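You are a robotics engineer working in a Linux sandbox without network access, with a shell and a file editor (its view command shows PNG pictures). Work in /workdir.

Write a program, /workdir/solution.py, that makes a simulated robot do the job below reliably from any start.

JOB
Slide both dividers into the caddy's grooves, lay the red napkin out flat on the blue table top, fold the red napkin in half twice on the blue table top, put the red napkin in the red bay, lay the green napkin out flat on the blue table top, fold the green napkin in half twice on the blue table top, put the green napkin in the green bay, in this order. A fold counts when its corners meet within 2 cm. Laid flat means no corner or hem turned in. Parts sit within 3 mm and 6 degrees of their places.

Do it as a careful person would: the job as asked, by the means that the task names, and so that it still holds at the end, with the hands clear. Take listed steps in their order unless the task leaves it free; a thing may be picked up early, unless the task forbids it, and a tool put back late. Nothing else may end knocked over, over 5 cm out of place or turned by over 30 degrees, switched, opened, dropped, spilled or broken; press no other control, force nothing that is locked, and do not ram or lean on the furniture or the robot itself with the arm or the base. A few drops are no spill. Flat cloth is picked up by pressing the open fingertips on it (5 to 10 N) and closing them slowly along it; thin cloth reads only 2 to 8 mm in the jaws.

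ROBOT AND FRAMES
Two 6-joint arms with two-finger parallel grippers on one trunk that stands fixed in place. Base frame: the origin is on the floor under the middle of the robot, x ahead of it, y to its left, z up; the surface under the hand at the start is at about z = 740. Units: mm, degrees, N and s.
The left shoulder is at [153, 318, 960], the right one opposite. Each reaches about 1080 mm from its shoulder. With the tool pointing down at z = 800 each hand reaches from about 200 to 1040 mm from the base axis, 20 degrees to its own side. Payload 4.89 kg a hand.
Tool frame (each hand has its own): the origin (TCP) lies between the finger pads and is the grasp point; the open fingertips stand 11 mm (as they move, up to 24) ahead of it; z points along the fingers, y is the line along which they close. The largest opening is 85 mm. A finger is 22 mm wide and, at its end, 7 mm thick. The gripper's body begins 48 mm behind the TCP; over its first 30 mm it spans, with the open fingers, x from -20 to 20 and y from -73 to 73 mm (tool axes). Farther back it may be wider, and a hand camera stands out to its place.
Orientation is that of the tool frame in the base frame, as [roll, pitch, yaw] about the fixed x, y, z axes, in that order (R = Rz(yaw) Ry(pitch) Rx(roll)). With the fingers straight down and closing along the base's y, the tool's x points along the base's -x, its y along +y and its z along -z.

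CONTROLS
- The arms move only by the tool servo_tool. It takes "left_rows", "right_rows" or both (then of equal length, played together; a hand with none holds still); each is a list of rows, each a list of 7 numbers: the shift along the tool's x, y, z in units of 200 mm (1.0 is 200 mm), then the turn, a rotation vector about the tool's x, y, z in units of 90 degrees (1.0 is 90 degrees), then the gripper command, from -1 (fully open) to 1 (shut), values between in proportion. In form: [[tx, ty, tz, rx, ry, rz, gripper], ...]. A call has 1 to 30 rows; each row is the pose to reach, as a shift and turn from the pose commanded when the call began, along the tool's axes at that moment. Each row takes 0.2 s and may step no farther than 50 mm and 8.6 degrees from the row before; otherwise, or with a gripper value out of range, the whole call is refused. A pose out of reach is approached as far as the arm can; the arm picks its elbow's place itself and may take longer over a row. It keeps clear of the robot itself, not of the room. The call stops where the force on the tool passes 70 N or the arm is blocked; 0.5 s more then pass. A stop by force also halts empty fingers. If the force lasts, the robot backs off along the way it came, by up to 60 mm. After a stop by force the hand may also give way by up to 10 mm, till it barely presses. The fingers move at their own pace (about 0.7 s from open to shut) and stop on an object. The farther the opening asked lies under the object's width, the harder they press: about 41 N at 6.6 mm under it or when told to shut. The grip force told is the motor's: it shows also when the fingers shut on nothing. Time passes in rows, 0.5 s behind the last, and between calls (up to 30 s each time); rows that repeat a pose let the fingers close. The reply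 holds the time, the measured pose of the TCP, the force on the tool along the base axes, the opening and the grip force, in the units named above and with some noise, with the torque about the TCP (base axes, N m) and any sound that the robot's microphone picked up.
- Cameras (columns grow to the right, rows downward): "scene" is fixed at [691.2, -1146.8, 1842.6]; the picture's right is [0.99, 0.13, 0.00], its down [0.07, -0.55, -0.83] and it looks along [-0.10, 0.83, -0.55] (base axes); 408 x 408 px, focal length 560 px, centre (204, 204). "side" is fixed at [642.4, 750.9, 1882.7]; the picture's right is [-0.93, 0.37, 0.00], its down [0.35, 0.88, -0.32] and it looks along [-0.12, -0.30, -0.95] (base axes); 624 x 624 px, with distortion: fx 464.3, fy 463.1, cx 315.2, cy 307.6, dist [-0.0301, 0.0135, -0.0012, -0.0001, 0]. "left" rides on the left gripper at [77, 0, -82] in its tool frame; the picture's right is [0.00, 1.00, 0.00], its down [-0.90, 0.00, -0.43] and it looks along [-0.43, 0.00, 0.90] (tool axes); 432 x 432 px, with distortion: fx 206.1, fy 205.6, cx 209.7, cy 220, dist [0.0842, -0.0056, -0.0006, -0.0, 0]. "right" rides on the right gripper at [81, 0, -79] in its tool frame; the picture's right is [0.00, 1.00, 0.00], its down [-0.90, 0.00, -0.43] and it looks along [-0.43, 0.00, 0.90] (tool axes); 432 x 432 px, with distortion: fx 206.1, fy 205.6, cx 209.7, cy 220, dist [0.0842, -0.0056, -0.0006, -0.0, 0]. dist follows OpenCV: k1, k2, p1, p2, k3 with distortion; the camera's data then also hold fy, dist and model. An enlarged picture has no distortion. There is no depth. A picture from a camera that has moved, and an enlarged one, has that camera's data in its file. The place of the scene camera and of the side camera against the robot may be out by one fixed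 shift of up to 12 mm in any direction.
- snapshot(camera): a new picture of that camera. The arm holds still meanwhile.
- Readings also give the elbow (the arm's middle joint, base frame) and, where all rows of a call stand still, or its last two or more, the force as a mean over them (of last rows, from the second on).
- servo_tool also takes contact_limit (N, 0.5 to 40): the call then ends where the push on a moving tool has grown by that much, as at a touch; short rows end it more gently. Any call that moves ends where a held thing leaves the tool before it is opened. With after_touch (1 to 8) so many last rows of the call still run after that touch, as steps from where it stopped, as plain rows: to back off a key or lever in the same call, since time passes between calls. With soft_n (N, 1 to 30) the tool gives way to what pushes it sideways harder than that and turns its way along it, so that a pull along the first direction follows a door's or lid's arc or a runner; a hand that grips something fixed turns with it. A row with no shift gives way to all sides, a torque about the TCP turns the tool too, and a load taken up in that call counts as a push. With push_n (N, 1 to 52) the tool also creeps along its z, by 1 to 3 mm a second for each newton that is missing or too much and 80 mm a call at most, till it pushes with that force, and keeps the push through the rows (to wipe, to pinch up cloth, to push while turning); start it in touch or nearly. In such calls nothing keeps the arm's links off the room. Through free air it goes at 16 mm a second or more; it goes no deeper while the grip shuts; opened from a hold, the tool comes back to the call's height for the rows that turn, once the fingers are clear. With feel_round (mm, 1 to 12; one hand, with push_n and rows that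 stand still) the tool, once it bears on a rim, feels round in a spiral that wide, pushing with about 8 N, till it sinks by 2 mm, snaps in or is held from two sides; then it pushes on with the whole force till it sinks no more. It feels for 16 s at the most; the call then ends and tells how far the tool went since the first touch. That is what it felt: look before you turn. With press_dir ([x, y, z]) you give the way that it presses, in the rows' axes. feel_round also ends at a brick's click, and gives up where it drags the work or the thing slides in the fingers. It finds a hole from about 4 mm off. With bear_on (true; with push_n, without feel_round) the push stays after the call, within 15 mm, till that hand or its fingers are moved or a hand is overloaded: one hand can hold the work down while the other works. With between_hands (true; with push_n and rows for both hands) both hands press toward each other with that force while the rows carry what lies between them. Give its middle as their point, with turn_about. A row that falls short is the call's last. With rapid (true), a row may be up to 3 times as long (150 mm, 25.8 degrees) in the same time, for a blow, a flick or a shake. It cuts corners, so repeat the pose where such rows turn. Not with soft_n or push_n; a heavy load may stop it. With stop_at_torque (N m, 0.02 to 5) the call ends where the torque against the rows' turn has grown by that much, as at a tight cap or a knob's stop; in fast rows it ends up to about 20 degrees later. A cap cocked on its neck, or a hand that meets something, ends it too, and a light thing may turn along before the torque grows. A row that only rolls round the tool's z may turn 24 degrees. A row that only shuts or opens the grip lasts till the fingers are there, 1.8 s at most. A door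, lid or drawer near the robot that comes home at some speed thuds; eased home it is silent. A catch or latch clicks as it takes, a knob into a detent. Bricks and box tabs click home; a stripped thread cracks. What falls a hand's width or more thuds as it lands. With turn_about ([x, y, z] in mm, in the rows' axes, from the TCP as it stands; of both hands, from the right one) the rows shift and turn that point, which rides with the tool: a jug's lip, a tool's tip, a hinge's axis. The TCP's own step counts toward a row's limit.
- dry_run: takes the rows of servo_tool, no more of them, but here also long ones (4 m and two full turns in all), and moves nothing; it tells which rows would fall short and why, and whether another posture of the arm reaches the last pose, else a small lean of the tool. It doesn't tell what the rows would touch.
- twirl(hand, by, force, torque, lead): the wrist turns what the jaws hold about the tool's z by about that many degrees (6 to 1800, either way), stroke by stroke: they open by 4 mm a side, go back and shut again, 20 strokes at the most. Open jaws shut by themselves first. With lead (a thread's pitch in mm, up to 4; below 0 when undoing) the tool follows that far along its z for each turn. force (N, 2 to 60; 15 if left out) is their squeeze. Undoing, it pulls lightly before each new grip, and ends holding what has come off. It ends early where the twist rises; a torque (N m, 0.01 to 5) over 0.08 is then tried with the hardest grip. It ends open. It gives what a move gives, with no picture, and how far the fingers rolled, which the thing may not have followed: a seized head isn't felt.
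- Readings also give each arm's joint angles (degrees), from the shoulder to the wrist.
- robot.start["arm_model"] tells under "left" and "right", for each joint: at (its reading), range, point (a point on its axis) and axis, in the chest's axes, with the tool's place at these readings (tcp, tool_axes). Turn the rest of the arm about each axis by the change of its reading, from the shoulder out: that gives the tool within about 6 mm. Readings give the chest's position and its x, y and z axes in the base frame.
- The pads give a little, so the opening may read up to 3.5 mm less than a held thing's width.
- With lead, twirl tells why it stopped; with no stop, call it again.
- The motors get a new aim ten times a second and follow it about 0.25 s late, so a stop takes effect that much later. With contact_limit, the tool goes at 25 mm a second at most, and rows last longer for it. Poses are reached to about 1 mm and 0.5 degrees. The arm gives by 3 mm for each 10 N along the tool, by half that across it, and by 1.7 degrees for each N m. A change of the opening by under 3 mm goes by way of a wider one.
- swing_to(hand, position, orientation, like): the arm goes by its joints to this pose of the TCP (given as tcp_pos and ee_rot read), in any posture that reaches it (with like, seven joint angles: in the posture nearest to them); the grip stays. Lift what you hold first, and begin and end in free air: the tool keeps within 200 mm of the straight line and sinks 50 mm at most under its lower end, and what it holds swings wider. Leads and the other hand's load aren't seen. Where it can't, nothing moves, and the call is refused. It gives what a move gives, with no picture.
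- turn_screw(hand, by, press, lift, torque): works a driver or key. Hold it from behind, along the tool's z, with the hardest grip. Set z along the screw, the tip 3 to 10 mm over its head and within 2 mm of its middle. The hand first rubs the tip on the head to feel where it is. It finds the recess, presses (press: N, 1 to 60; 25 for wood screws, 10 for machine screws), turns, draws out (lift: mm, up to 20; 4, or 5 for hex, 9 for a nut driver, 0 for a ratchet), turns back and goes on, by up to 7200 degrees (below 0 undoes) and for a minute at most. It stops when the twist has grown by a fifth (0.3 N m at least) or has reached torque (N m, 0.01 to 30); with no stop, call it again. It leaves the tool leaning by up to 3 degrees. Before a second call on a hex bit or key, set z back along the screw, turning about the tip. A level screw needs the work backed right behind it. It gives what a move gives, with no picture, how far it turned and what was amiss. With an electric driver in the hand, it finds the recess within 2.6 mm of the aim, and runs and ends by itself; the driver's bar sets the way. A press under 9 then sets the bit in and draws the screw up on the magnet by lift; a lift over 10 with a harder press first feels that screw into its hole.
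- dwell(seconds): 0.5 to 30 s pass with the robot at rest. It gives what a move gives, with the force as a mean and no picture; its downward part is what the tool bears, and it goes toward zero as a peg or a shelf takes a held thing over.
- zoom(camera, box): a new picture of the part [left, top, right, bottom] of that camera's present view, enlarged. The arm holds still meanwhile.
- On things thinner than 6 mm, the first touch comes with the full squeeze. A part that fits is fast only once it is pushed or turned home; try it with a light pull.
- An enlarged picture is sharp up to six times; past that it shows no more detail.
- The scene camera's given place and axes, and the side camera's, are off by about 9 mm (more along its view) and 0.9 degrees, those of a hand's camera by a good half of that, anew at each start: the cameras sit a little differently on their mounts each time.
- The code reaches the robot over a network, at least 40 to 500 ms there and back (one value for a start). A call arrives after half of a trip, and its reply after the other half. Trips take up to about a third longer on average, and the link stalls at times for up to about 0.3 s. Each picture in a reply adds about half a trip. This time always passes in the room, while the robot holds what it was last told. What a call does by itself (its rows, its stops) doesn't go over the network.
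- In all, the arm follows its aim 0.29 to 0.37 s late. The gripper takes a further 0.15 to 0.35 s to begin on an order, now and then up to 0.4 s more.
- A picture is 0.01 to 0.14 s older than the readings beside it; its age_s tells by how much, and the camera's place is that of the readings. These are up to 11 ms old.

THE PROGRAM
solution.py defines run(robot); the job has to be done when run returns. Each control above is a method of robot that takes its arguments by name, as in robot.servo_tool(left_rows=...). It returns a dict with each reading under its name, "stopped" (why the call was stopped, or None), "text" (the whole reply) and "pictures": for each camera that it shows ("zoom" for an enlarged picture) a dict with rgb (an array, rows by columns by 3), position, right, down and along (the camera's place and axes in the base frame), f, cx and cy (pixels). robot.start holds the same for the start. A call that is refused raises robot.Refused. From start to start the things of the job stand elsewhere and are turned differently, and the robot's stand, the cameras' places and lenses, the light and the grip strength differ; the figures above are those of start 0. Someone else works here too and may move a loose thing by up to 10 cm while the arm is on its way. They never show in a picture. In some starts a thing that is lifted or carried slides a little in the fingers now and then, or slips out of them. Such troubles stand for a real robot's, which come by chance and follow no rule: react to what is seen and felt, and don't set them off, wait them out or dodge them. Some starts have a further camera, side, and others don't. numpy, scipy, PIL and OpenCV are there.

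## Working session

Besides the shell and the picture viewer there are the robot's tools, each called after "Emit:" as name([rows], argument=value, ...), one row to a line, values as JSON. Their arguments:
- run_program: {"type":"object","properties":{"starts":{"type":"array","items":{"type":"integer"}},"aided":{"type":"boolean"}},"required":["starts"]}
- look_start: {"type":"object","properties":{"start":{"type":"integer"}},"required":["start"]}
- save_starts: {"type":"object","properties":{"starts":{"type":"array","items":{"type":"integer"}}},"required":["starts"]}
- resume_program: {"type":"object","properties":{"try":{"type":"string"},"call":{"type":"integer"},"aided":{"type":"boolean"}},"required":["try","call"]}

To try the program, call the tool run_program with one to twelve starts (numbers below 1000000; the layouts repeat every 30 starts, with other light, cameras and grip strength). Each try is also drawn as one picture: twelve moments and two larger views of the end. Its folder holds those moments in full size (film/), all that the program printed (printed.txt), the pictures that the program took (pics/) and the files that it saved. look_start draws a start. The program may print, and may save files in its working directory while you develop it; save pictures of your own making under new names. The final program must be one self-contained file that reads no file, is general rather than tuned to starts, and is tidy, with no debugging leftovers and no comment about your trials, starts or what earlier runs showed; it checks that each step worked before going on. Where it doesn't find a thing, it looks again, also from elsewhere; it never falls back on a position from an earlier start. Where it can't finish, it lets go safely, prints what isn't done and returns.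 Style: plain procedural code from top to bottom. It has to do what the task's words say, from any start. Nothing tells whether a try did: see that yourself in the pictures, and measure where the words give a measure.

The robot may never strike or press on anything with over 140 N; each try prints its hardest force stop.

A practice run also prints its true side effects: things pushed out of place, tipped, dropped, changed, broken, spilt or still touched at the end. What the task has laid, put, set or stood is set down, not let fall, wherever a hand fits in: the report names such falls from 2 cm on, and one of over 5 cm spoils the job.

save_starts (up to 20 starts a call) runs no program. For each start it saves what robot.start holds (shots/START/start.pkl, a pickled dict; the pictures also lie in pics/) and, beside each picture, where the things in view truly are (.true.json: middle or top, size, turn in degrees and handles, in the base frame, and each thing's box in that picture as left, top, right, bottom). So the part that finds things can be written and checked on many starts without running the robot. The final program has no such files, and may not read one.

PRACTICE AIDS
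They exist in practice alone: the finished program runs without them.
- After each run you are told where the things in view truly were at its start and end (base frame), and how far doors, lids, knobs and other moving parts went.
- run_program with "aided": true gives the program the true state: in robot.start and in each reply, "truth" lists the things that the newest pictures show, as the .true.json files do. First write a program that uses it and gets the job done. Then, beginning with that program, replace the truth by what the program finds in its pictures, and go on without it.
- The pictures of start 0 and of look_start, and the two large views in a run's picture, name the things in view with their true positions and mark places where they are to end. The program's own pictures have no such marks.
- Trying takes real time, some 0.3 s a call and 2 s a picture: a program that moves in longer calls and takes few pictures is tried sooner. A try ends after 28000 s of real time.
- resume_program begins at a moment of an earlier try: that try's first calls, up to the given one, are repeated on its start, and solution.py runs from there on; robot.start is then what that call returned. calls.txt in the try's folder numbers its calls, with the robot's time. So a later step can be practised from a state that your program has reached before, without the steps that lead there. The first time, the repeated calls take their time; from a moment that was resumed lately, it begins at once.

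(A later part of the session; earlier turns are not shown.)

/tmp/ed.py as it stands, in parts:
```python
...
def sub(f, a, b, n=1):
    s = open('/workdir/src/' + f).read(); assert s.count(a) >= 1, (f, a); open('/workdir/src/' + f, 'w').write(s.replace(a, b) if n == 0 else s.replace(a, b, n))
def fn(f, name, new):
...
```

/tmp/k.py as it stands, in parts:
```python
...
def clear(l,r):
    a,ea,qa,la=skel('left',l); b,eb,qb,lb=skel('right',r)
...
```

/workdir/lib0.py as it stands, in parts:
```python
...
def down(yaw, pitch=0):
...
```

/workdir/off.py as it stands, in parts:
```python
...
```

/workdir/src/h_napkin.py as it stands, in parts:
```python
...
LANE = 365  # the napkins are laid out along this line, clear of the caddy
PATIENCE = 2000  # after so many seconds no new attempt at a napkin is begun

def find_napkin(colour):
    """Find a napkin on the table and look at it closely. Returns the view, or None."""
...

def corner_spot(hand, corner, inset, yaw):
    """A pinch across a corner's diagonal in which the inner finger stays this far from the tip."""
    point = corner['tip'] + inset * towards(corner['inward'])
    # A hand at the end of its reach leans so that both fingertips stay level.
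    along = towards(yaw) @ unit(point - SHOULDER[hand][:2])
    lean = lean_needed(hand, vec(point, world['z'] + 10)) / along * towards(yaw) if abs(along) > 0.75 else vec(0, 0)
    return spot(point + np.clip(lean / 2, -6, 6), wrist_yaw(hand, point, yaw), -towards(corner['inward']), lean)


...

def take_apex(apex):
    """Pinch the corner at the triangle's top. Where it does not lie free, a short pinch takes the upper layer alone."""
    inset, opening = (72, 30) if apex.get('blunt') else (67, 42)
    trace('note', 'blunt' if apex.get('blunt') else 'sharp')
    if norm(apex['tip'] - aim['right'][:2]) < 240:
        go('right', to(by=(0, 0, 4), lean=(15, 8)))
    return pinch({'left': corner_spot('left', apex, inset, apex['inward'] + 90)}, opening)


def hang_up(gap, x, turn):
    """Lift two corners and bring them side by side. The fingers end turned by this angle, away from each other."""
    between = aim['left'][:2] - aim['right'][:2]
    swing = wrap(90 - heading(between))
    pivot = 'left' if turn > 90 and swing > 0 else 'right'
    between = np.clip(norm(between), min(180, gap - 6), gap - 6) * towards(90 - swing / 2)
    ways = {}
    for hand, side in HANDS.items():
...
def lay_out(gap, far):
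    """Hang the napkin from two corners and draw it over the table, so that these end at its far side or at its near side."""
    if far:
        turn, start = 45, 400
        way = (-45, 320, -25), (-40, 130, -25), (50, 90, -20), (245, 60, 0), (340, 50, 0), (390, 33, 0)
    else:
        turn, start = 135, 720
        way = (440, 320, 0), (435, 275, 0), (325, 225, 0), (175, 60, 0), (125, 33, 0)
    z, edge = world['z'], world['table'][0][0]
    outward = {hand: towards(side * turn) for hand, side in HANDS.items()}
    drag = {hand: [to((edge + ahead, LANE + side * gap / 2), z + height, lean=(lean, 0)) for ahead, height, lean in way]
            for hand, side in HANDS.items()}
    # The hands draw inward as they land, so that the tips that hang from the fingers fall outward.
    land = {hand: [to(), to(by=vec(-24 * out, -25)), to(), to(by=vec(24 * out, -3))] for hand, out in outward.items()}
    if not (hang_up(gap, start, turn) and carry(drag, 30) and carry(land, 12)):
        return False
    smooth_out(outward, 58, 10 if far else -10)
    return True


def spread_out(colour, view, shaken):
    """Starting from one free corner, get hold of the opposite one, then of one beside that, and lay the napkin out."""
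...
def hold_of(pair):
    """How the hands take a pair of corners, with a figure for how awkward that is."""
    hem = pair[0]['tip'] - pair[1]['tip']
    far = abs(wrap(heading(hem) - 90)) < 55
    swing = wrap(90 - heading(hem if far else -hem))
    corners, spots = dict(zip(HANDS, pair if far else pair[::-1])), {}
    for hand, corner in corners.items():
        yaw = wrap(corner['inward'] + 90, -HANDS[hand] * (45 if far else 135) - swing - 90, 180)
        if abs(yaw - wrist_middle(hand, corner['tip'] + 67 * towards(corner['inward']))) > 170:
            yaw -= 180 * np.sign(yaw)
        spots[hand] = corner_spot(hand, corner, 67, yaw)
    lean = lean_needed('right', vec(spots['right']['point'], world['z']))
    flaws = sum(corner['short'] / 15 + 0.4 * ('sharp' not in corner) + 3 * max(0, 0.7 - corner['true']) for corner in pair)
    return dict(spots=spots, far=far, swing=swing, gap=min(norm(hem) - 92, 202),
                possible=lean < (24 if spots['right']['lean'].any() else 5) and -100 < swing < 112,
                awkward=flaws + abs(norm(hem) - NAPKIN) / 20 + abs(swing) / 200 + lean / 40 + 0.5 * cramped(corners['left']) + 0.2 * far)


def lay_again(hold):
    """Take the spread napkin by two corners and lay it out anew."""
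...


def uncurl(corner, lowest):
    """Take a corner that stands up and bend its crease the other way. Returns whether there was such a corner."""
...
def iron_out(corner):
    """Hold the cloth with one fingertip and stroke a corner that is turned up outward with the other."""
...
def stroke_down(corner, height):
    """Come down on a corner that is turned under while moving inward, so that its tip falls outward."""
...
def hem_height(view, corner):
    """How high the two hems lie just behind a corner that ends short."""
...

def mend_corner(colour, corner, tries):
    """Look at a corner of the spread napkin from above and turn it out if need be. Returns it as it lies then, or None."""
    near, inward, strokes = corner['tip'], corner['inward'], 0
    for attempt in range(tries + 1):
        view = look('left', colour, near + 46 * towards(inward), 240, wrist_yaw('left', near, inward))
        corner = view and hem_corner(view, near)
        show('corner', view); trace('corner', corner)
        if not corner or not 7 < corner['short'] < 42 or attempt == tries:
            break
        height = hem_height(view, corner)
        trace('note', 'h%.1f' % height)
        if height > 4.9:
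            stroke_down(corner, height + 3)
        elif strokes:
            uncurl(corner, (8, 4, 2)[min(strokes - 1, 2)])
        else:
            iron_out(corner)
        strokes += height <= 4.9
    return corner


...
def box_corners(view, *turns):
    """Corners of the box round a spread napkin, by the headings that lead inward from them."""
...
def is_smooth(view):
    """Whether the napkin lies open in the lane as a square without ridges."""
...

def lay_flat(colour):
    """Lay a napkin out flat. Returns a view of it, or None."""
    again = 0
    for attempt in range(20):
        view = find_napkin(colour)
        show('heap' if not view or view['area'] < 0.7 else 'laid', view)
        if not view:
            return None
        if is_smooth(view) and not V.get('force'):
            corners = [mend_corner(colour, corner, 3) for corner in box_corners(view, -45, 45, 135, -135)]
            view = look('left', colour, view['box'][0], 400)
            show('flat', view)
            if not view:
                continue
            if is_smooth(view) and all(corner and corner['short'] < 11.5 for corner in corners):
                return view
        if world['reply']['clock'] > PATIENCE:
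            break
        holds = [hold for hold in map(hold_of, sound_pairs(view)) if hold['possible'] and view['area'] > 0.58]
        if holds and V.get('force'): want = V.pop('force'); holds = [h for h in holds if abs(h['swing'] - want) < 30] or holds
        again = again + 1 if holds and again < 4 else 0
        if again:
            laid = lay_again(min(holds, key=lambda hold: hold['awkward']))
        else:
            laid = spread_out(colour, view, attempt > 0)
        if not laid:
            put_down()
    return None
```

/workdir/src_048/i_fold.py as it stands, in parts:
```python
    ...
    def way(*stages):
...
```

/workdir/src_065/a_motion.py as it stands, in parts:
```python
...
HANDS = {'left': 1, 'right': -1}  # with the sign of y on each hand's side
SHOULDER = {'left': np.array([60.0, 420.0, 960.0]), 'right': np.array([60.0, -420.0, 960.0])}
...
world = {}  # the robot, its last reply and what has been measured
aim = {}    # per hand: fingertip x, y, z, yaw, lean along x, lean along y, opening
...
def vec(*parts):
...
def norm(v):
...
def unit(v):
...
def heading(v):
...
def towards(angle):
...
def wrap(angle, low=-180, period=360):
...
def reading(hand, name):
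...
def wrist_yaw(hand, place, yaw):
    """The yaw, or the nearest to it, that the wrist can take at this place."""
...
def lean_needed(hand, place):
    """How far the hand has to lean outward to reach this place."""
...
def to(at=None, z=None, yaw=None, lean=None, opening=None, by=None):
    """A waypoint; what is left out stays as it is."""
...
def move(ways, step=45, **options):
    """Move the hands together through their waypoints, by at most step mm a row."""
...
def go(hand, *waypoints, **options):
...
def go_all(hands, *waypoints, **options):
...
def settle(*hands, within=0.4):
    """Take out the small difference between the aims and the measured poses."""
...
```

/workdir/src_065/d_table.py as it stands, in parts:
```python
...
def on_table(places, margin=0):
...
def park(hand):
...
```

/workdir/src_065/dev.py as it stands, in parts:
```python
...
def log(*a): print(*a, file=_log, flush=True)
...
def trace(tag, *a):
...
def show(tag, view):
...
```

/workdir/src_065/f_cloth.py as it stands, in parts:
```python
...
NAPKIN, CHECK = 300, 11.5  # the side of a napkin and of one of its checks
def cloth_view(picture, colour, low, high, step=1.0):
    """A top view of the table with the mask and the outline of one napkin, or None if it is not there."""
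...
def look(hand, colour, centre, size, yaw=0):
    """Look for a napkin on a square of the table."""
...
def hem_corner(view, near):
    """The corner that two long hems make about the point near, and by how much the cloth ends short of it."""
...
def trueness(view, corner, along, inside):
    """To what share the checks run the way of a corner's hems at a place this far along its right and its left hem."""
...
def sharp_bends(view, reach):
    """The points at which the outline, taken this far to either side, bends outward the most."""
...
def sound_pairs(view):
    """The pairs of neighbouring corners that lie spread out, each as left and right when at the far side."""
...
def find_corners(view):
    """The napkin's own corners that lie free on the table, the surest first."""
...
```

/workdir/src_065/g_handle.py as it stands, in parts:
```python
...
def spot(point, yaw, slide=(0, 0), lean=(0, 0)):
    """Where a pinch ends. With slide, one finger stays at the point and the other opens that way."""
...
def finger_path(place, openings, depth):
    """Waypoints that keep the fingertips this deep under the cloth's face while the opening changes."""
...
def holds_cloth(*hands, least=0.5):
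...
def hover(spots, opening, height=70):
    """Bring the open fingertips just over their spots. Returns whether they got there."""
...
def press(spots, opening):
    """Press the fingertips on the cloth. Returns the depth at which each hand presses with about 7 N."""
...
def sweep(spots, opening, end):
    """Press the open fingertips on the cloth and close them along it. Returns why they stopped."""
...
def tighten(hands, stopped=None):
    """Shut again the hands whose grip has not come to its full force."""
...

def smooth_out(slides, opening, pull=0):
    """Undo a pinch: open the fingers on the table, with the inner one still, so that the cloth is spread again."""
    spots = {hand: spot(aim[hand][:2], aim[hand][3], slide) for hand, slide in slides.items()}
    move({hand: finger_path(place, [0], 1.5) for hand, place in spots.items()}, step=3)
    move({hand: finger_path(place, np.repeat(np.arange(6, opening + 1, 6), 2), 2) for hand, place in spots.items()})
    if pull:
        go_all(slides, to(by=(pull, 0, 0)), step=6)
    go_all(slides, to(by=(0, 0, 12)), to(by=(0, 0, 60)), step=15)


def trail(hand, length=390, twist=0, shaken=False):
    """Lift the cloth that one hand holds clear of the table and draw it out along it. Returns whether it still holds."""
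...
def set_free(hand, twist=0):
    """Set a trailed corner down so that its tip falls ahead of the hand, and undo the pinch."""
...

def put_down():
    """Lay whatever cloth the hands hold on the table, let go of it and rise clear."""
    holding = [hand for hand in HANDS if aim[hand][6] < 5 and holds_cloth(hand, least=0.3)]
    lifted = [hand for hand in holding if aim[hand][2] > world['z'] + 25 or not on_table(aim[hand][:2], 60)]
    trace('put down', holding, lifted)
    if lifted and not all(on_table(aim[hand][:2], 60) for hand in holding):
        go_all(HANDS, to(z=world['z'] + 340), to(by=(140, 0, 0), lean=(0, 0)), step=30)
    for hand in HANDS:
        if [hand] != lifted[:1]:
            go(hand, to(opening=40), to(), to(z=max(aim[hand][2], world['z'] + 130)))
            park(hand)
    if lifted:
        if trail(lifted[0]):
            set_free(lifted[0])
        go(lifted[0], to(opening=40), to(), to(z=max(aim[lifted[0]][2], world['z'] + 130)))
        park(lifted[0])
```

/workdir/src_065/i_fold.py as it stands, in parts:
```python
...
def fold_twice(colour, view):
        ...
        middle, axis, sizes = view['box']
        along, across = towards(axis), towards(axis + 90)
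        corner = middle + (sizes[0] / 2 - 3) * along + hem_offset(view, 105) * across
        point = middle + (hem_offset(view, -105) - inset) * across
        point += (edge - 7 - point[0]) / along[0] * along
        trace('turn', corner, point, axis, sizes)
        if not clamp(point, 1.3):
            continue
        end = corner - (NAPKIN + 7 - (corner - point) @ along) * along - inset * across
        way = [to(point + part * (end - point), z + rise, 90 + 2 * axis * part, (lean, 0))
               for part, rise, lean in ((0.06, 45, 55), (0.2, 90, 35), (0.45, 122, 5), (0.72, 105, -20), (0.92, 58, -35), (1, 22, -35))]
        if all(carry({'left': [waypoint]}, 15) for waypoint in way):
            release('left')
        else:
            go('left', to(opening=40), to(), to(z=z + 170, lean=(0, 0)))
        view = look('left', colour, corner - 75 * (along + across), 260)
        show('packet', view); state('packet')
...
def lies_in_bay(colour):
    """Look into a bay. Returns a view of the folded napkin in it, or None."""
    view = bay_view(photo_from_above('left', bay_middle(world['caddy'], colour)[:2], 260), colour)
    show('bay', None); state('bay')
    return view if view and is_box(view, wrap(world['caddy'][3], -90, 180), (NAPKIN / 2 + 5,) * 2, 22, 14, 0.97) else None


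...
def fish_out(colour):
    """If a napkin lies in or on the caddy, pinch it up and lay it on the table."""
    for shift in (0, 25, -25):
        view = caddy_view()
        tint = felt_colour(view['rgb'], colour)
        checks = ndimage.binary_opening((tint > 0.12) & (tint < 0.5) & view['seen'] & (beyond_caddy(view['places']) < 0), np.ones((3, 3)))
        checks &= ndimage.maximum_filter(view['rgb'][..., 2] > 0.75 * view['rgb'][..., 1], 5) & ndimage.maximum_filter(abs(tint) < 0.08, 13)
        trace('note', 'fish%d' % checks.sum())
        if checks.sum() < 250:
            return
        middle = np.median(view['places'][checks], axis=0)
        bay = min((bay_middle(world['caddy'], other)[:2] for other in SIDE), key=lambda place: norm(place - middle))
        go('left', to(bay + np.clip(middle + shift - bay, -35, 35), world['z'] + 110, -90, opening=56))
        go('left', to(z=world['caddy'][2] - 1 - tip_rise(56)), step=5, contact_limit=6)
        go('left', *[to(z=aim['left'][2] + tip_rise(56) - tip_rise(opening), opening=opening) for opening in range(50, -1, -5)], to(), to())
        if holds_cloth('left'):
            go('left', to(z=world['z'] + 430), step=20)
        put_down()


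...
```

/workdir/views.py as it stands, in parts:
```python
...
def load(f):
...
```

View /workdir/v/a.png

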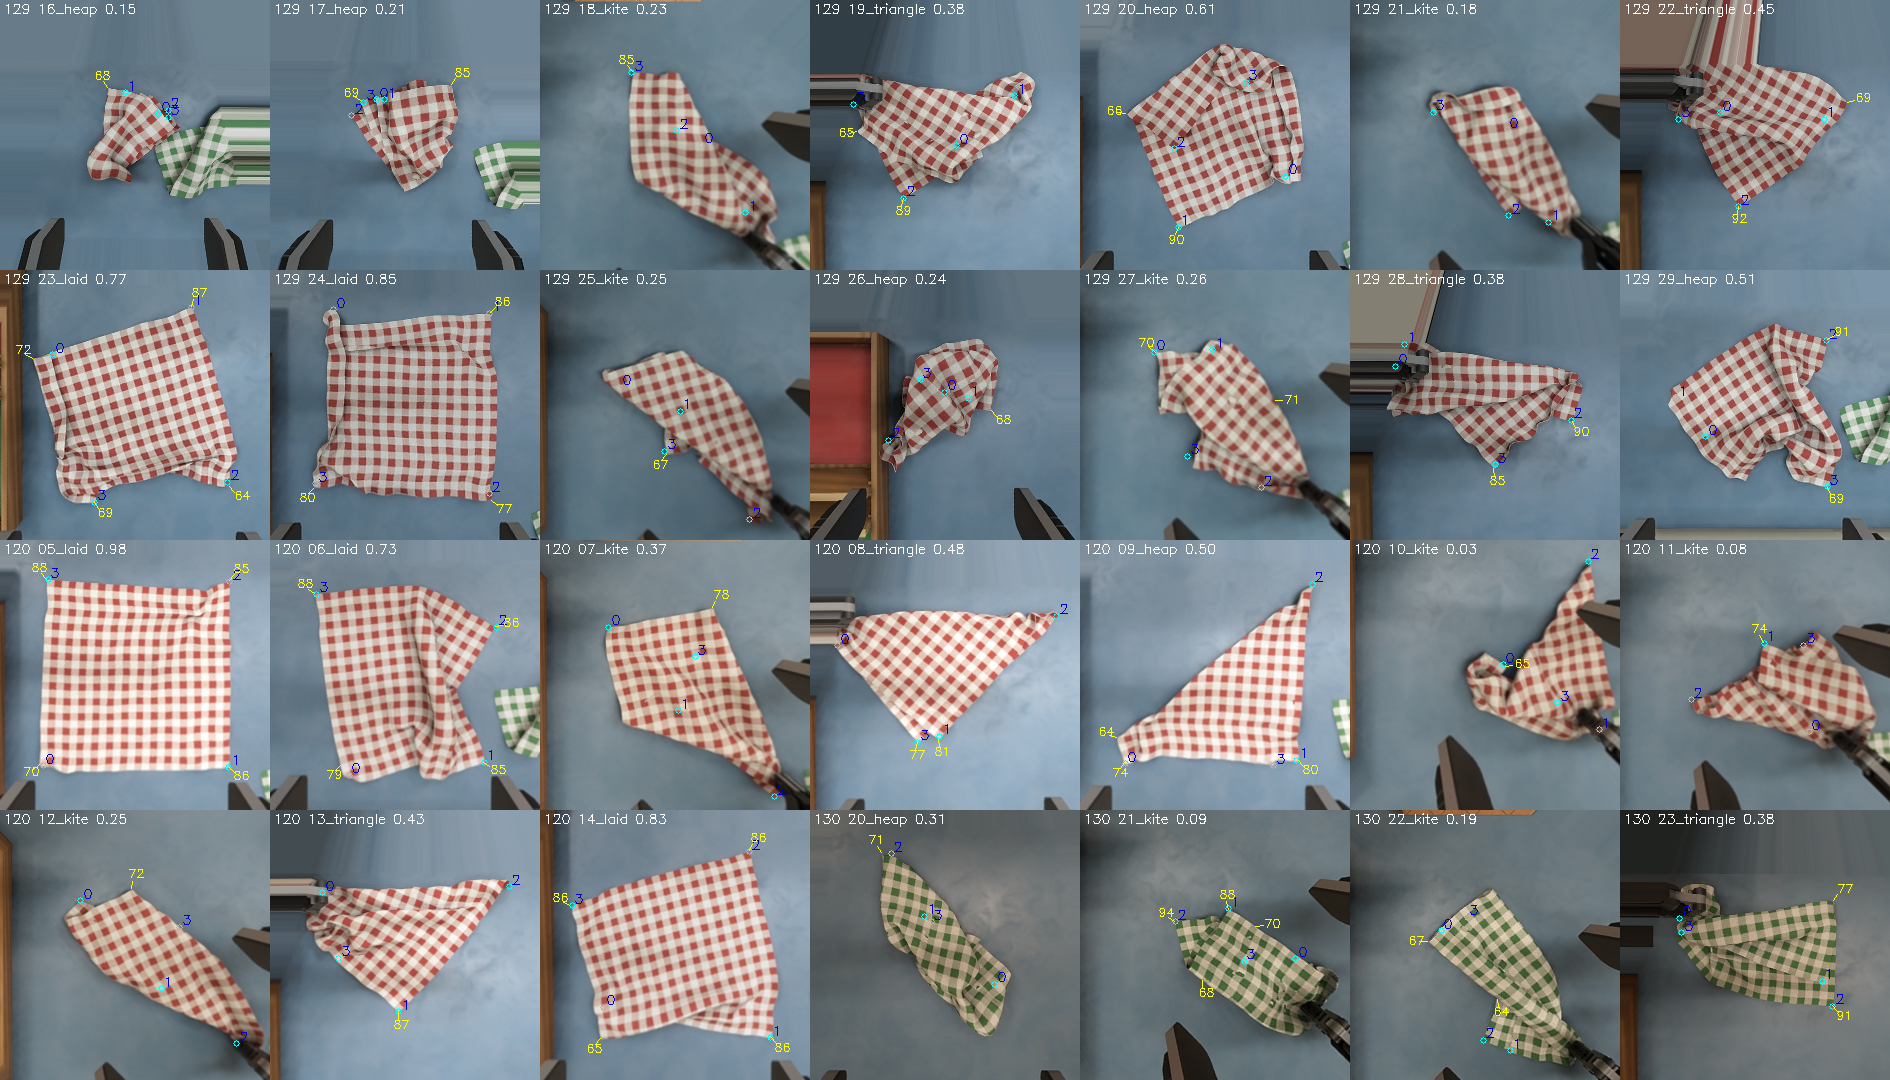

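```bash
cd /workdir && cat > /tmp/s.py <<'E'
import sys; sys.argv=['x']; __name__='m'; exec(open('/workdir/views.py').read())
n=0
for f in sorted(glob.glob('/workdir/runs/06[1-5]*_start*/*_laid.pkl')+glob.glob('/workdir/runs/06[1-5]*_start*/*_heap.pkl')):
    d=load(f)
    if not d['box'] or not d['truth']: continue
    v=cloth_view(d['picture'],d['colour'],*d['box'])
    if not v or v['area']<0.56: continue
    hs=list(map(hold_of,sound_pairs(v))); n+=1
    if any(h['possible'] for h in hs): continue
    c=np.array(d['truth'][0],float)
    print(f[14:],'%.2f'%v['area'],[(round(h['swing']),round(lean_needed('right',vec(h['spots']['right']['point'],740)))) for h in hs])
    K=find_corners(v); H=[k for k in [hem_corner(v, v['outline'][i]) for i in sharp_bends(v, 70)] if k]
    for i,p in enumerate(c):
        s=[k for k in K if norm(k['tip']-p[:2])<12]; h=[k for k in H if norm(k['tip']-p[:2])<45]
        print('    ',i,p[:2],'d%d'%norm(p-c[(i+1)%4]),['sharp %.2f in%d t%.2f'%(k['score'],k['inward'],trueness(v,k,42,42)) for k in s],['hem s%d k%.2f in%d t%.2f'%(k['short'],k['skew'],k['inward'],trueness(v,k,42,42)) for k in h])
print(n)
E
python3 /tmp/s.py | head -150
```

```text
061_start84/24_heap.pkl 0.60 []
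     0 [434. 393.] d230 [] []
     1 [583. 217.] d285 ['sharp 0.88 in81 t0.64'] ['hem s3 k0.14 in89 t0.69']
     2 [753. 446.] d255 ['sharp 0.80 in-155 t0.61'] ['hem s3 k0.05 in-149 t0.71']
     3 [504. 501.] d128 ['sharp 0.87 in-65 t0.74'] ['hem s5 k0.00 in-67 t0.73']
061_start84/39_heap.pkl 0.62 []
     0 [633. 215.] d262 ['sharp 0.70 in101 t0.56'] ['hem s5 k0.01 in107 t0.51']
     1 [728. 460.] d264 ['sharp 0.81 in-151 t0.66'] ['hem s3 k0.07 in-147 t0.70']
     2 [472. 526.] d182 ['sharp 0.83 in-59 t0.71'] ['hem s12 k0.24 in-53 t0.67']
     3 [512. 348.] d179 [] []
061_start86/35_heap.pkl 0.68 []
     0 [481. 188.] d247 [] []
     1 [698. 306.] d227 ['sharp 0.76 in155 t0.65'] ['hem s13 k0.12 in155 t0.67']
     2 [642. 526.] d279 ['sharp 0.85 in-122 t0.34'] ['hem s32 k0.56 in-131 t0.58']
     3 [402. 383.] d210 [] ['hem s8 k0.08 in-4 t0.73']
061_start86/38_heap.pkl 0.62 []
     0 [711. 226.] d254 ['sharp 0.67 in144 t0.27'] []
     1 [700. 480.] d288 [] ['hem s18 k0.25 in-137 t0.69']
     2 [412. 457.] d261 [] []
     3 [547. 233.] d164 [] ['hem s17 k0.18 in73 t0.62']
061_start88/21_laid.pkl 0.73 []
     0 [530. 518.] d254 [] ['hem s15 k0.20 in-76 t0.09']
     1 [361. 328.] d228 ['sharp 0.88 in15 t0.76'] ['hem s2 k0.02 in16 t0.76']
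     2 [554. 205.] d268 ['sharp 0.79 in87 t0.64'] ['hem s12 k0.25 in114 t0.17']
     3 [722. 415.] d217 ['sharp 0.85 in-166 t0.76'] ['hem s3 k0.05 in-167 t0.77']
061_start91/08_heap.pkl 0.66 []
     0 [660. 217.] d258 ['sharp 0.83 in117 t0.67'] ['hem s0 k0.04 in122 t0.59']
     1 [730. 466.] d253 ['sharp 0.85 in-146 t0.70'] ['hem s3 k0.03 in-147 t0.70']
     2 [482. 517.] d193 [] ['hem s2 k0.38 in-40 t0.55']
     3 [423. 333.] d263 ['sharp 0.88 in10 t0.58'] ['hem s10 k0.13 in7 t0.64']
061_start92/06_heap.pkl 0.62 []
     0 [379. 316.] d176 ['sharp 0.61 in33 t0.26'] ['hem s14 k0.18 in14 t0.17']
     1 [521. 212.] d264 ['sharp 0.80 in86 t0.67'] ['hem s0 k0.29 in81 t0.67']
     2 [715. 392.] d213 [] ['hem s31 k0.60 in-158 t0.28']
     3 [550. 527.] d271 ['sharp 0.84 in-91 t0.59'] ['hem s1 k0.20 in-98 t0.50']
061_start93/38_laid.pkl 0.70 []
     0 [709. 257.] d280 ['sharp 0.74 in134 t0.16'] ['hem s0 k0.20 in129 t0.10']
     1 [646. 530.] d292 ['sharp 0.79 in-123 t0.59'] ['hem s7 k0.03 in-112 t0.74']
     2 [377. 416.] d257 ['sharp 0.88 in-24 t0.66'] []
     3 [548. 224.] d164 [] ['hem s11 k0.07 in83 t0.76']
061_start94/14_heap.pkl 0.63 []
     0 [732. 441.] d182 ['sharp 0.80 in-141 t0.35'] ['hem s17 k0.32 in-133 t0.30']
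     1 [570. 524.] d284 ['sharp 0.87 in-86 t0.71'] ['hem s1 k0.02 in-86 t0.71']
     2 [461. 261.] d238 ['sharp 0.92 in53 t0.54'] ['hem s0 k0.14 in48 t0.56']
     3 [698. 235.] d209 ['sharp 0.90 in122 t0.66'] ['hem s1 k0.10 in126 t0.62']
062_start105/07_heap.pkl 0.58 []
     0 [761. 213.] d143 [] []
     1 [623. 253.] d268 ['sharp 0.88 in68 t0.74'] ['hem s4 k0.01 in69 t0.74']
     2 [492. 487.] d284 ['sharp 0.87 in-32 t0.14'] []
     3 [776. 472.] d259 [] ['hem s20 k0.18 in-146 t0.66']
062_start98/07_heap.pkl 0.57 []
     0 [801. 199.] d136 ['sharp 0.74 in127 t0.33'] []
     1 [762. 330.] d289 [] []
     2 [529. 501.] d249 ['sharp 0.83 in-25 t0.28'] ['hem s33 k0.62 in-21 t0.58']
     3 [776. 463.] d265 [] []
064_start109/07_laid.pkl 0.78 []
     0 [764. 234.] d290 [] ['hem s10 k0.05 in133 t0.36']
     1 [811. 521.] d287 ['sharp 0.83 in-126 t0.66'] ['hem s13 k0.18 in-129 t0.67']
     2 [535. 441.] d179 [] ['hem s2 k0.56 in-31 t0.23']
     3 [578. 267.] d188 [] ['hem s4 k0.40 in49 t0.70']
064_start114/08_laid.pkl 0.81 []
     0 [661. 419.] d287 [] []
     1 [385. 498.] d248 [] ['hem s5 k0.20 in-42 t0.62']
     2 [424. 253.] d274 ['sharp 0.77 in75 t0.17'] ['hem s2 k0.13 in47 t0.24']
     3 [697. 286.] d137 ['sharp 0.84 in140 t0.83'] ['hem s10 k0.08 in141 t0.82']
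064_start117/05_heap.pkl 0.61 []
     0 [782. 319.] d243 [] ['hem s16 k0.26 in145 t0.51']
     1 [839. 556.] d249 [] []
     2 [590. 551.] d272 ['sharp 0.89 in-45 t0.74'] ['hem s2 k0.00 in-42 t0.75']
     3 [657. 287.] d129 [] []
065_start120/06_laid.pkl 0.74 [(-99, 35)]
     0 [824. 331.] d216 [] ['hem s2 k0.18 in140 t0.72']
     1 [803. 546.] d215 ['sharp 0.85 in-123 t0.27'] ['hem s16 k0.48 in-120 t0.42']
     2 [588. 565.] d290 ['sharp 0.86 in-77 t0.75'] ['hem s1 k0.07 in-77 t0.75']
     3 [536. 279.] d292 ['sharp 0.88 in54 t0.76'] ['hem s0 k0.09 in49 t0.77']
065_start123/21_laid.pkl 0.76 []
     0 [679. 253.] d191 [] []
     1 [722. 440.] d255 [] ['hem s2 k0.56 in-104 t0.46']
     2 [473. 382.] d196 ['sharp 0.64 in-15 t0.43'] ['hem s16 k0.15 in-25 t0.50']
     3 [516. 190.] d174 [] ['hem s4 k0.18 in50 t0.71']
065_start127/34_heap.pkl 0.58 []
     0 [772. 220.] d240 ['sharp 0.71 in140 t0.33'] []
     1 [700. 449.] d216 [] []
     2 [487. 489.] d283 ['sharp 0.82 in-10 t0.62'] ['hem s19 k0.52 in-35 t0.24']
     3 [630. 244.] d144 [] ['hem s11 k0.08 in72 t0.80']
065_start129/20_heap.pkl 0.61 []
     0 [598. 477.] d190 [] ['hem s5 k0.49 in-117 t0.48']
     1 [679. 306.] d125 ['sharp 0.90 in160 t0.69'] ['hem s3 k0.05 in156 t0.72']
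     2 [554. 299.] d156 [] []
     3 [448. 414.] d163 [] []
065_start129/24_laid.pkl 0.85 []
     0 [380. 252.] d248 [] ['hem s1 k0.10 in48 t0.30']
     1 [386. 500.] d287 ['sharp 0.87 in-41 t0.52'] ['hem s3 k0.16 in-40 t0.19']
     2 [673. 499.] d276 ['sharp 0.77 in-133 t0.52'] ['hem s0 k0.03 in-140 t0.66']
     3 [657. 223.] d278 ['sharp 0.80 in138 t0.57'] ['hem s6 k0.16 in111 t0.35']
156
```

```bash
cd /workdir && cat > /tmp/w.py <<'E'
import re,glob,numpy as np,collections
S=collections.defaultdict(lambda:[0,0])
for f in sorted(glob.glob('/workdir/runs/06[1-5]*_start*/log.txt')):
    L=open(f,errors='ignore').read().split('\n'); cur={}; res={}
    def close(h):
        if h in cur and cur[h][1] is not None:
            k=min(round(cur[h][0]*10)//2*2/10,3.0); S[k][0]+=1; S[k][1]+=cur[h][1]<=0.5
        cur.pop(h,None)
    for l in L:
        m=re.match(r'\d+ \[\d+\] (shut|again|carried) (\{.*\})',l)
        if m:
            for h,v in eval(m[2]).items():
                if m[1]=='shut': close(h); cur[h]=[v[2],None]
                elif m[1]=='again' and h in cur and cur[h][1] is None: cur[h][0]=v[0]
                elif m[1]=='carried' and h in cur: cur[h][1]=min(v[1],cur[h][1] if cur[h][1] is not None else 9)
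        if '_laid' in l or '_heap' in l or '_strip' in l: close('left'); close('right')
for k in sorted(S): print(k,S[k])
E
python3 /tmp/w.py; cat /tmp/ed.py; cat src/e_divider.py | tail -60
```

```text
1.0 [8, 4]
1.2 [23, 5]
1.4 [83, 4]
1.6 [112, 5]
1.8 [134, 0]
2.0 [150, 0]
2.2 [57, 0]
2.4 [22, 0]
2.6 [7, 0]
2.8 [5, 0]
3.0 [35, 2]
import re
def sub(f, a, b, n=1):
    s = open('/workdir/src/' + f).read(); assert s.count(a) >= 1, (f, a); open('/workdir/src/' + f, 'w').write(s.replace(a, b) if n == 0 else s.replace(a, b, n))
def fn(f, name, new):
    s = open('/workdir/src/' + f).read(); m = re.search(r'^def %s\(.*?(?=^\S|\Z)' % name, s, re.S | re.M); assert m, name
    open('/workdir/src/' + f, 'w').write(s[:m.start()] + (new.strip('\n') + '\n\n\n' if new else '') + s[m.end():])


def clear_stray(bar, lying, place):
    """Feel for a stray divider's top, lift it off the caddy and set it down at a place on the table."""
    width, depth, floor = (TALL, 11, world['z'] + 1.5) if lying else (THICK, GRIP_DEPTH, world['z'] + 8)
    for shift in (0, -65, 65):
        point = bar[:2] + shift * towards(bar[2])
        go('left', to(z=max(aim['left'][2], world['z'] + 130)), to(point, world['z'] + 115, bar[2], (0, 0), 0))
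        go('left', to(z=floor), step=4, contact_limit=3)
        top = aim['left'][2]
        trace('tap', top)
        if top < world['z'] + (THICK - 3 if lying else TALL - 3):
            continue
        go('left', to(z=world['z'] + 115), to(opening=width + 22), to(), to(z=top + 15))
        go('left', to(z=max(top - depth, floor) - tip_rise(width)), step=4, contact_limit=6)
        go('left', to(opening=0), to(), to())
        trace('stray', bar, lying, top, aim['left'][2], reading('left', 'gripper_width'))
        if holds('left', width) and not go('left', to(z=world['z'] + 115), step=6, contact_limit=12):
            go('left', to(place + (0, shift), yaw=-90), to(z=world['z'] + 75), step=30)
            if holds('left', width):
                go('left', to(z=world['z'] - tip_rise(width)), step=4, contact_limit=10)
            go('left', to(opening=width + 22), to(), to(), to(z=world['z'] + 150))
            return
        go('left', to(opening=width + 22), to(), to())
    go('left', to(z=world['z'] + 130))


def fit_divider(colour, home):
    """Take a divider from the table and slide it into the groove beside a bay."""
    puzzled = False
    for attempt in range(12):
        view = survey(attempt) if check_caddy() else None
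        trace('caddy', world['caddy'])
        if not view:
            continue
        bars = dividers_on_table(view['picture'])
        bar, lying = stray_divider(home) if puzzled or len(bars) + len(home) < 2 else (None, False)
        if bar is not None:
            clear_stray(bar, lying, free_spot(view))
            continue
        if not bars:
            continue
        bar, lying = aim_at_divider(min(bars, key=lambda other: other[0]))
        puzzled = bar is None
        trace('divider', bar, lying)
        if lying:
            stand_up(bar, free_spot(view))
            continue
        offset = None if bar is None else grasp_divider(bar)
        if offset is None:
            continue
        if not slide_in(colour, offset) and holds('left', THICK):
            set_divider_down('left', bar[:2], bar[2])
            continue
        go('left', to(opening=24), to(), to())
        if off_caddy(vec(aim['left'][:2], aim['left'][3])) < -60 and divider_sits(colour):
            return True
    return False
```

```bash
cd /workdir && cat > /tmp/d.py <<'E'
import re,glob,numpy as np,collections
S=collections.defaultdict(list)
for f in sorted(glob.glob('/workdir/runs/065_start*/log.txt')):
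    L=open(f,errors='ignore').read().split('\n'); kind=None
    for l in L:
        m=re.search(r'note (NEAR|FAR)(-?\d+)',l)
        if m: kind=m[1] if abs(int(m[2]))<30 else None
        if 'fold 1 at' in l: kind='fold'
        m=re.match(r'\d+ \[\d+\] shut (\{.*\})',l)
        if m and kind:
            for h,v in eval(m[1]).items(): S[kind,h].append(v[:2])
            kind=None
for k in sorted(S): a=np.array(S[k]); print(k,len(a),'depth',a[:,0].round(1).tolist(),'mean %.1f force %.1f'%tuple(a.mean(0)))
E
python3 /tmp/d.py
```

```text
('FAR', 'left') 12 depth [2.6, 2.4, 3.4, 3.4, 3.1, 3.4, 1.7, 3.8, 3.7, 3.3, 3.5, 2.9] mean 3.1 force 6.7
('FAR', 'right') 12 depth [3.0, 3.2, 2.8, 3.4, 4.3, 3.7, 3.3, 2.7, 2.5, 3.5, 3.5, 4.1] mean 3.3 force 6.4
('NEAR', 'left') 15 depth [0.6, 2.4, 4.1, 3.6, 2.9, 4.1, 1.4, 2.6, 3.1, 4.3, 3.1, 1.7, 3.5, 2.3, 3.0] mean 2.8 force 6.0
('NEAR', 'right') 15 depth [4.0, 2.5, 2.1, 3.4, 3.4, 3.5, 3.5, 4.2, 2.5, 3.0, 3.2, 4.1, 3.7, 2.9, 3.1] mean 3.3 force 6.0
('fold', 'left') 18 depth [2.6, 3.3, 2.5, 2.6, 3.4, 4.4, 2.5, 2.4, 3.9, 4.5, 3.0, 2.4, 2.5, 2.7, 3.2, 2.1, 2.1, 4.1] mean 3.0 force 6.7
('fold', 'right') 18 depth [3.9, 3.7, 3.3, 3.3, 2.7, 4.1, 3.3, 3.9, 3.6, 2.5, 3.3, 3.6, 4.3, 2.9, 2.8, 3.0, 4.3, 3.8] mean 3.5 force 5.8
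```

```bash
cd /workdir && cat > /tmp/e1.py <<'E'
exec(open('/tmp/ed.py').read())
fn('g_handle.py','pinch','''
def unpinch(spots, opening):
    """Press the shut fingertips on the cloth and open them along it, so that it is spread again."""
    depth = press(spots, 0)
    openings = np.repeat(np.arange(6, opening + 1, 6), 2)
    move({hand: finger_path(place, openings, depth[hand] - 0.4) for hand, place in spots.items()})
    trace('unpinch', {hand: (round(depth[hand], 1), reading(hand, 'force')[2]) for hand in spots})


def pinch(spots, opening, tries=3):
    """Pinch the cloth up at a spot for each hand. Returns whether every hand has cloth."""
    for attempt in range(tries):
        if not hover(spots, opening, 20 if attempt else 70):
            return False
        tighten(spots, sweep(spots, opening, 0))
        least = 1.35 if attempt < tries - 1 else 1.0
        spots = {hand: place for hand, place in spots.items() if not holds_cloth(hand, least=least)}
        if not spots:
            return True
        trace('note', 'weak')
        unpinch(spots, opening)
        go_all(spots, to(by=(0, 0, 20)))
        opening += 6
    return False
''')
fn('g_handle.py','smooth_out','''
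def smooth_out(slides, opening, pull=0):
    """Let go of cloth on the table: the inner finger stays still and the outer one spreads the pinch."""
    settle(*slides, within=1.0)
    unpinch({hand: spot(aim[hand][:2], aim[hand][3], slide) for hand, slide in slides.items()}, opening)
    if pull:
        go_all(slides, to(by=(pull, 0, 0)), step=6)
    go_all(slides, to(by=(0, 0, 12)), to(by=(0, 0, 60)), step=15)
''')
fn('g_handle.py','put_down','''
def put_down():
    """Lay whatever cloth the hands hold on the table, let go of it and rise clear."""
    z = world['z']
    holding = [hand for hand in HANDS if aim[hand][6] < 5 and holds_cloth(hand, least=0.3)]
    lifted = [hand for hand in holding if aim[hand][2] > z + 25 or not on_table(aim[hand][:2], 60)]
    keeper = max(lifted, key=lambda hand: reading(hand, 'gripper_width'), default=None)
    trace('put down', holding, lifted)
    if keeper and not all(on_table(aim[hand][:2], 60) for hand in holding):
        go_all(HANDS, to(z=z + 340), to(by=(140, 0, 0), lean=(0, 0)), step=30)
    for hand in HANDS:
        if hand != keeper:
            go(hand, to(opening=40), to(), to(z=max(aim[hand][2], z + 130)))
            park(hand)
    if keeper:
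        if holds_cloth(keeper, least=0.9) and trail(keeper):
            set_free(keeper)
        elif holds_cloth(keeper, least=0.3):
            go(keeper, to((540, 330), lean=(0, 0)), to((560, 400), z + 20), step=25)
        go(keeper, to(opening=40), to(), to(z=max(aim[keeper][2], z + 130)))
        park(keeper)
''')
fn('h_napkin.py','corner_spot','''
def corner_spot(hand, corner, inset, yaw, least_lean=0):
    """A pinch across a corner's diagonal in which the inner finger stays this far from the tip."""
    point = corner['tip'] + inset * towards(corner['inward'])
    # A hand at the end of its reach leans so that both fingertips stay level.
    along = towards(yaw) @ unit(point - SHOULDER[hand][:2])
    need = max(lean_needed(hand, vec(point, world['z'] + 10)), least_lean)
    lean = need / along * towards(yaw) if abs(along) > 0.75 else vec(0, 0)
    return spot(point + np.clip(lean / 2, -6, 6), wrist_yaw(hand, point, yaw), -towards(corner['inward']), lean)
''')
sub('h_napkin.py',"""        spots[hand] = corner_spot(hand, corner, 67, yaw)
""","""        # Where the left arm reaches over the right hand, that one leans out of its way.
        spots[hand] = corner_spot(hand, corner, 67, yaw, 16 if hand == 'right' and swing > 50 else 0)
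""")
sub('h_napkin.py',"gap=min(norm(hem) - 92, 202)","gap=np.clip(norm(hem) - 92, 178, 202)")
fn('h_napkin.py','take_apex','''
def take_apex(apex):
    """Pinch the corner at the triangle's top. Where two layers lie there, a short pinch takes the upper one alone."""
    trace('note', 'blunt' if apex.get('blunt') else 'sharp')
    if norm(apex['tip'] - aim['right'][:2]) < 240:
        go('right', to(by=(0, 0, 4), lean=(15, 8)))
    if not apex.get('blunt'):
        spots = {'left': corner_spot('left', apex, 67, apex['inward'] + 90)}
        caught = pinch(spots, 42)
        if not caught or reading('left', 'gripper_width') < 2.45:
            return caught
        trace('note', 'double%s' % reading('left', 'gripper_width'))
        unpinch(spots, 48)
        go('left', to(by=(0, 0, 20)))
    return pinch({'left': corner_spot('left', apex, 75, apex['inward'] + 90)}, 30)
''')
fn('h_napkin.py','mend_corner','''
def tip_height(whole, view, corner):
    """How high a corner's tip stands, by how much farther it juts out in the slanting view of the whole napkin."""
    inward, camera = towards(corner['inward']), whole['picture']['position']
    slant = (camera[:2] - corner['tip']) @ inward / (camera[2] - world['z'])
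    return ((view['outline'] @ inward).min() - (whole['outline'] @ inward).min()) / max(slant, 0.3)


def mend_corner(colour, whole, place, highest):
    """Turn a corner of the spread napkin out and down if need be. Returns whether it lies flat, and the whole view."""
    near, inward, ironed, bends = place['tip'], place['inward'], False, iter((8, 4, 2))
    for attempt in range(4):
        view = whole and look('left', colour, near + 46 * towards(inward), 240, wrist_yaw('left', near, inward))
        corner = view and hem_corner(view, near)
        show('corner', view); trace('corner', corner)
        if not corner or corner['short'] > 42:
            return False, whole
        short, rise = corner['short'], tip_height(whole, view, corner)
        trace('note', '^%.0f' % rise)
        if attempt == 3 or (rise < highest and short < (11.5 if ironed else 7)):
            break
        if rise < 10 and short > 11.5 and hem_height(view, corner) > 4.9:
            stroke_down(corner, 9)
        elif rise < 10 and short > 7 and not ironed:
            iron_out(corner)
            ironed = True
        else:
            uncurl(corner, next(bends))
        middle = whole['middle']
        whole = look('left', colour, middle, 400)
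    return short < 11.5, whole


def mend_corners(colour, view):
    """See to all four corners of a spread napkin. Returns whether they lie flat, and a new view of it."""
    middle, all_flat = view['middle'], True
    # The far right corner ends on top of the folded napkin, where nothing holds it down.
    for place, highest in zip(box_corners(view, -45, 45, 135, -135), (12, 12, 4.5, 12)):
        flat, view = mend_corner(colour, view, place, highest)
        all_flat &= flat
    return all_flat, look('left', colour, middle, 400)
''')
sub('h_napkin.py',"""        middle = whole['middle']
        whole = look('left', colour, middle, 400)
""","""        whole = look('left', colour, whole['middle'], 400)
""")
fn('h_napkin.py','lay_flat','''
def lay_flat(colour):
    """Lay a napkin out flat. Returns a view of it, or None."""
    again = 0
    for attempt in range(30):
        view = find_napkin(colour)
        show('heap' if not view or view['area'] < 0.7 else 'laid', view)
        if not view:
            return None
        if is_smooth(view):
            flat, view = mend_corners(colour, view)
            show('flat', view)
            if not view:
                continue
            if flat and is_smooth(view):
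                return view
        if world['reply']['clock'] > PATIENCE:
            break
        holds = [hold for hold in map(hold_of, sound_pairs(view)) if hold['possible'] and view['area'] > 0.56]
        again = again + 1 if holds and again < 6 else 0
        if again:
            laid = lay_again(min(holds, key=lambda hold: hold['awkward']))
        else:
            laid = spread_out(colour, view, attempt > 0)
        if not laid:
            put_down()
    return None
''')
sub('h_napkin.py','PATIENCE = 2000','PATIENCE = 2800')
fn('f_cloth.py','sound_pairs','''
def sound_corners(view):
    """The corners of the napkin that lie spread out, or nearly so."""
    corners = [dict(corner, short=0, sharp=True) for corner in find_corners(view) if corner['score'] > 0.75]
    for index in sharp_bends(view, 70):
        corner = hem_corner(view, view['outline'][index])
        if corner and corner['short'] < 36 and corner['skew'] < 0.33:
            sharp = [other for other in corners if other.get('sharp') and norm(other['tip'] - corner['tip']) < 16]
            corners.append(dict(sharp[0], inward=corner['inward']) if sharp else corner)
    corners = [dict(corner, true=trueness(view, corner, 42, 42)) for corner in corners]
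    return [corner for corner in corners if corner['true'] > 0.35]


def sound_pairs(view):
    """The pairs of neighbouring corners that lie spread out, each as left and right when at the far side."""
    corners = sound_corners(view)
    return [(left, right) for left in corners for right in corners
            if 258 < norm(left['tip'] - right['tip']) < 325
            and abs(wrap(heading(right['tip'] - left['tip']) - 45 - left['inward'])) < 26
            and abs(wrap(heading(left['tip'] - right['tip']) + 45 - right['inward'])) < 26]
''')
sub('i_fold.py',"end = corner - (NAPKIN + 7 - (corner - point) @ along) * along - inset * across",
 "# The upper layers go a little beyond the lower ones, since they fall back when laid in the bay.\n        end = corner - (NAPKIN + 3.5 - (corner - point) @ along) * along - (inset - 3) * across")
sub('i_fold.py',"* 2, 22, 14, 0.97)","* 2, 22, 18, 0.93)")
sub('i_fold.py',"checks.sum() < 250","checks.sum() < 400")
E
python3 /tmp/e1.py && ./mk.sh && python3 /tmp/s.py | grep -v "^    "; cat /tmp/t2.py; cat mock.py | head -70
```

```text
061_start86/35_heap.pkl 0.68 []
061_start86/38_heap.pkl 0.62 []
061_start92/06_heap.pkl 0.62 []
062_start105/07_heap.pkl 0.58 []
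062_start98/07_heap.pkl 0.57 []
064_start117/05_heap.pkl 0.61 []
065_start123/21_laid.pkl 0.76 []
065_start129/20_heap.pkl 0.61 []
156
exec(open('/workdir/mock.py').read())
print(find_bearings(), world['caddy'], world['table'], robot.t)
robot.bars=[]; robot.held=2; colour=V['colour']='red'
robot.polys=[(572,367,3,300,300,colour)]; view=lay_flat(colour); print(bool(view))
robot.polys=[(548,367,-2,153,303,colour)]; view=fold_once(colour,view); print(bool(view),robot.t)
_look=look
def look(hand,colour,centre,size,yaw=0):
    robot.polys=[(458,718,1,303,153,colour)] if size==360 else [(530,718,1,153,153,colour)]
    return _look(hand,colour,centre,size,yaw)
view=fold_twice(colour,view); print(bool(view), robot.t)
def look(hand,colour,centre,size,yaw=0):
    robot.polys=[(400,735,45,153,153,colour)]
    return _look(hand,colour,centre,size,yaw)
robot.held=3.5; print(stow(colour,view), robot.t)
"""Kinematic mock: runs solution.py's motion code with a drawn planar scene; reports row limits and reach."""
import sys, os, pickle, numpy as np, cv2
from scipy.spatial.transform import Rotation as R
sys.path.insert(0, '/workdir'); import kin
class Mock:
    class Refused(Exception): pass
    def __init__(s):
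        s.start = pickle.load(open('/workdir/shots/0/start.pkl', 'rb')); s.t = 0; s.pose = {}; s.q = {}; s.w = {}; s.held = 2.0; s.cam = {}; s.polys = []; s.bars = [(576, 360, -58, 0), (692, 323, -92, 0)]; s.ik = True
        for h in ('left', 'right'):
            s.pose[h] = (np.array(s.start[h+'_tcp_pos'], float), R.from_euler('xyz', s.start[h+'_ee_rot'], degrees=True).as_matrix()); s.q[h] = np.array(s.start[h+'_joint angles']); s.w[h] = 85
            p = s.start['pictures'][h]; P, A = s.pose[h]; s.cam[h] = (A.T@(np.array(p['position'])-P), A.T@np.array([p['right'], p['down'], p['along']]).T)
    def reply(s, stopped=None):
        r = dict(clock=s.t, text='', stopped=stopped, pictures={})
        for h, (P, A) in s.pose.items():
            r.update({h+'_tcp_pos': P.tolist(), h+'_ee_rot': R.from_matrix(A).as_euler('xyz', degrees=True).tolist(), h+'_force': [0, 0, 7], h+'_ft_torque': [0, 0, 0], h+'_gripper_width': max(s.w[h], s.held), h+'_grip_force': 41, h+'_joint angles': s.q[h].tolist()})
        return r
    def dwell(s, seconds): s.t += seconds; return s.reply()
    def servo_tool(s, left_rows=None, right_rows=None, **o):
        for h, rows in (('left', left_rows), ('right', right_rows)):
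            if not rows: continue
            assert len(rows) <= 30
            P0, A0 = s.pose[h]; bad = None
            for i, r in enumerate(rows):
                P = P0+A0@np.array(r[:3])*200; A = A0@R.from_rotvec(np.array(r[3:6])*90, degrees=True).as_matrix()
                assert np.linalg.norm(P-s.pose[h][0]) <= 50*(3 if o.get('rapid') else 1) and R.from_matrix(A.T@s.pose[h][1]).magnitude() <= np.radians(8.6)*(3 if o.get('rapid') else 1), (h, i)
                s.pose[h] = P, A; s.w[h] = (1-r[6])*42.5
                if s.ik and (i % 3 == 0 or i == len(rows)-1):
                    s.q[h], e, pts = kin.ik(h, P, A, s.q[h])
                    if e > 3 or abs(s.q[h][6]) > 168: bad = (h, round(s.t), P.round(), s.q[h].round(), round(e, 1))
            if bad: print('REACH', *bad)
        if left_rows and right_rows: assert len(left_rows) == len(right_rows)
        s.t += 0.2*len(left_rows or right_rows)+0.8
        return s.reply()
    def zoom(s, camera, box):
        P, A = s.pose[camera]; C, B = P+A@s.cam[camera][0], A@s.cam[camera][1]; k = 432/(box[2]-box[0]); f = 206*k; cx, cy = (210-box[0])*k, (220-box[1])*k
        u, v = np.meshgrid(np.arange(432)+.5, np.arange(432)+.5); d = np.dstack([(u-cx)/f, (v-cy)/f, np.ones_like(u)])@B.T
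        def at(z): return C[:2]+d[..., :2]*(z-C[2])/d[..., 2:]
        im = np.full((432, 432, 3), (190, 130, 80), np.uint8); p = at(740)
        im[((p > (329, -92)) & (p < (887, 852))).all(-1)] = (110, 140, 165)
        p = at(746)-(589, 45); im[(abs(p) < (230, 108)).all(-1)] = (170, 120, 70)
        m = (abs(p[..., 0]) > 34.4) & (abs(p) < (217.7, 95.6)).all(-1); im[m & (p[..., 0] < 0)] = (190, 60, 55); im[m & (p[..., 0] > 0)] = (70, 130, 70)
        for x, y, a, lying in s.bars:
            p = (at(750 if lying else 792)-(x, y))@R.from_euler('z', a, degrees=True).as_matrix()[:2, :2]; im[(abs(p) < (99, 26 if lying else 5)).all(-1)] = (215, 170, 115)
        for x, y, a, sx, sy, col in s.polys:
            p = (at(741)-(x, y))@R.from_euler('z', a, degrees=True).as_matrix()[:2, :2]+(sx/2, sy/2); m = ((p > 0) & (p < (sx, sy))).all(-1); n = ((p//11.54) % 2).sum(-1).astype(int)
            im[m] = np.array({'red': [(235, 220, 205), (220, 175, 160), (190, 80, 70)], 'green': [(235, 225, 205), (180, 195, 165), (85, 135, 80)]}[col])[n[m]]
        s.t += 0.5
        return dict(pictures=dict(zoom=dict(rgb=cv2.GaussianBlur(im, (0, 0), .6), position=C, right=B[:, 0], down=B[:, 1], along=B[:, 2], f=f, cx=cx, cy=cy)))
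os.chdir('/tmp'); exec(open('/workdir/solution.py').read())
robot = Mock(); begin(robot)
```

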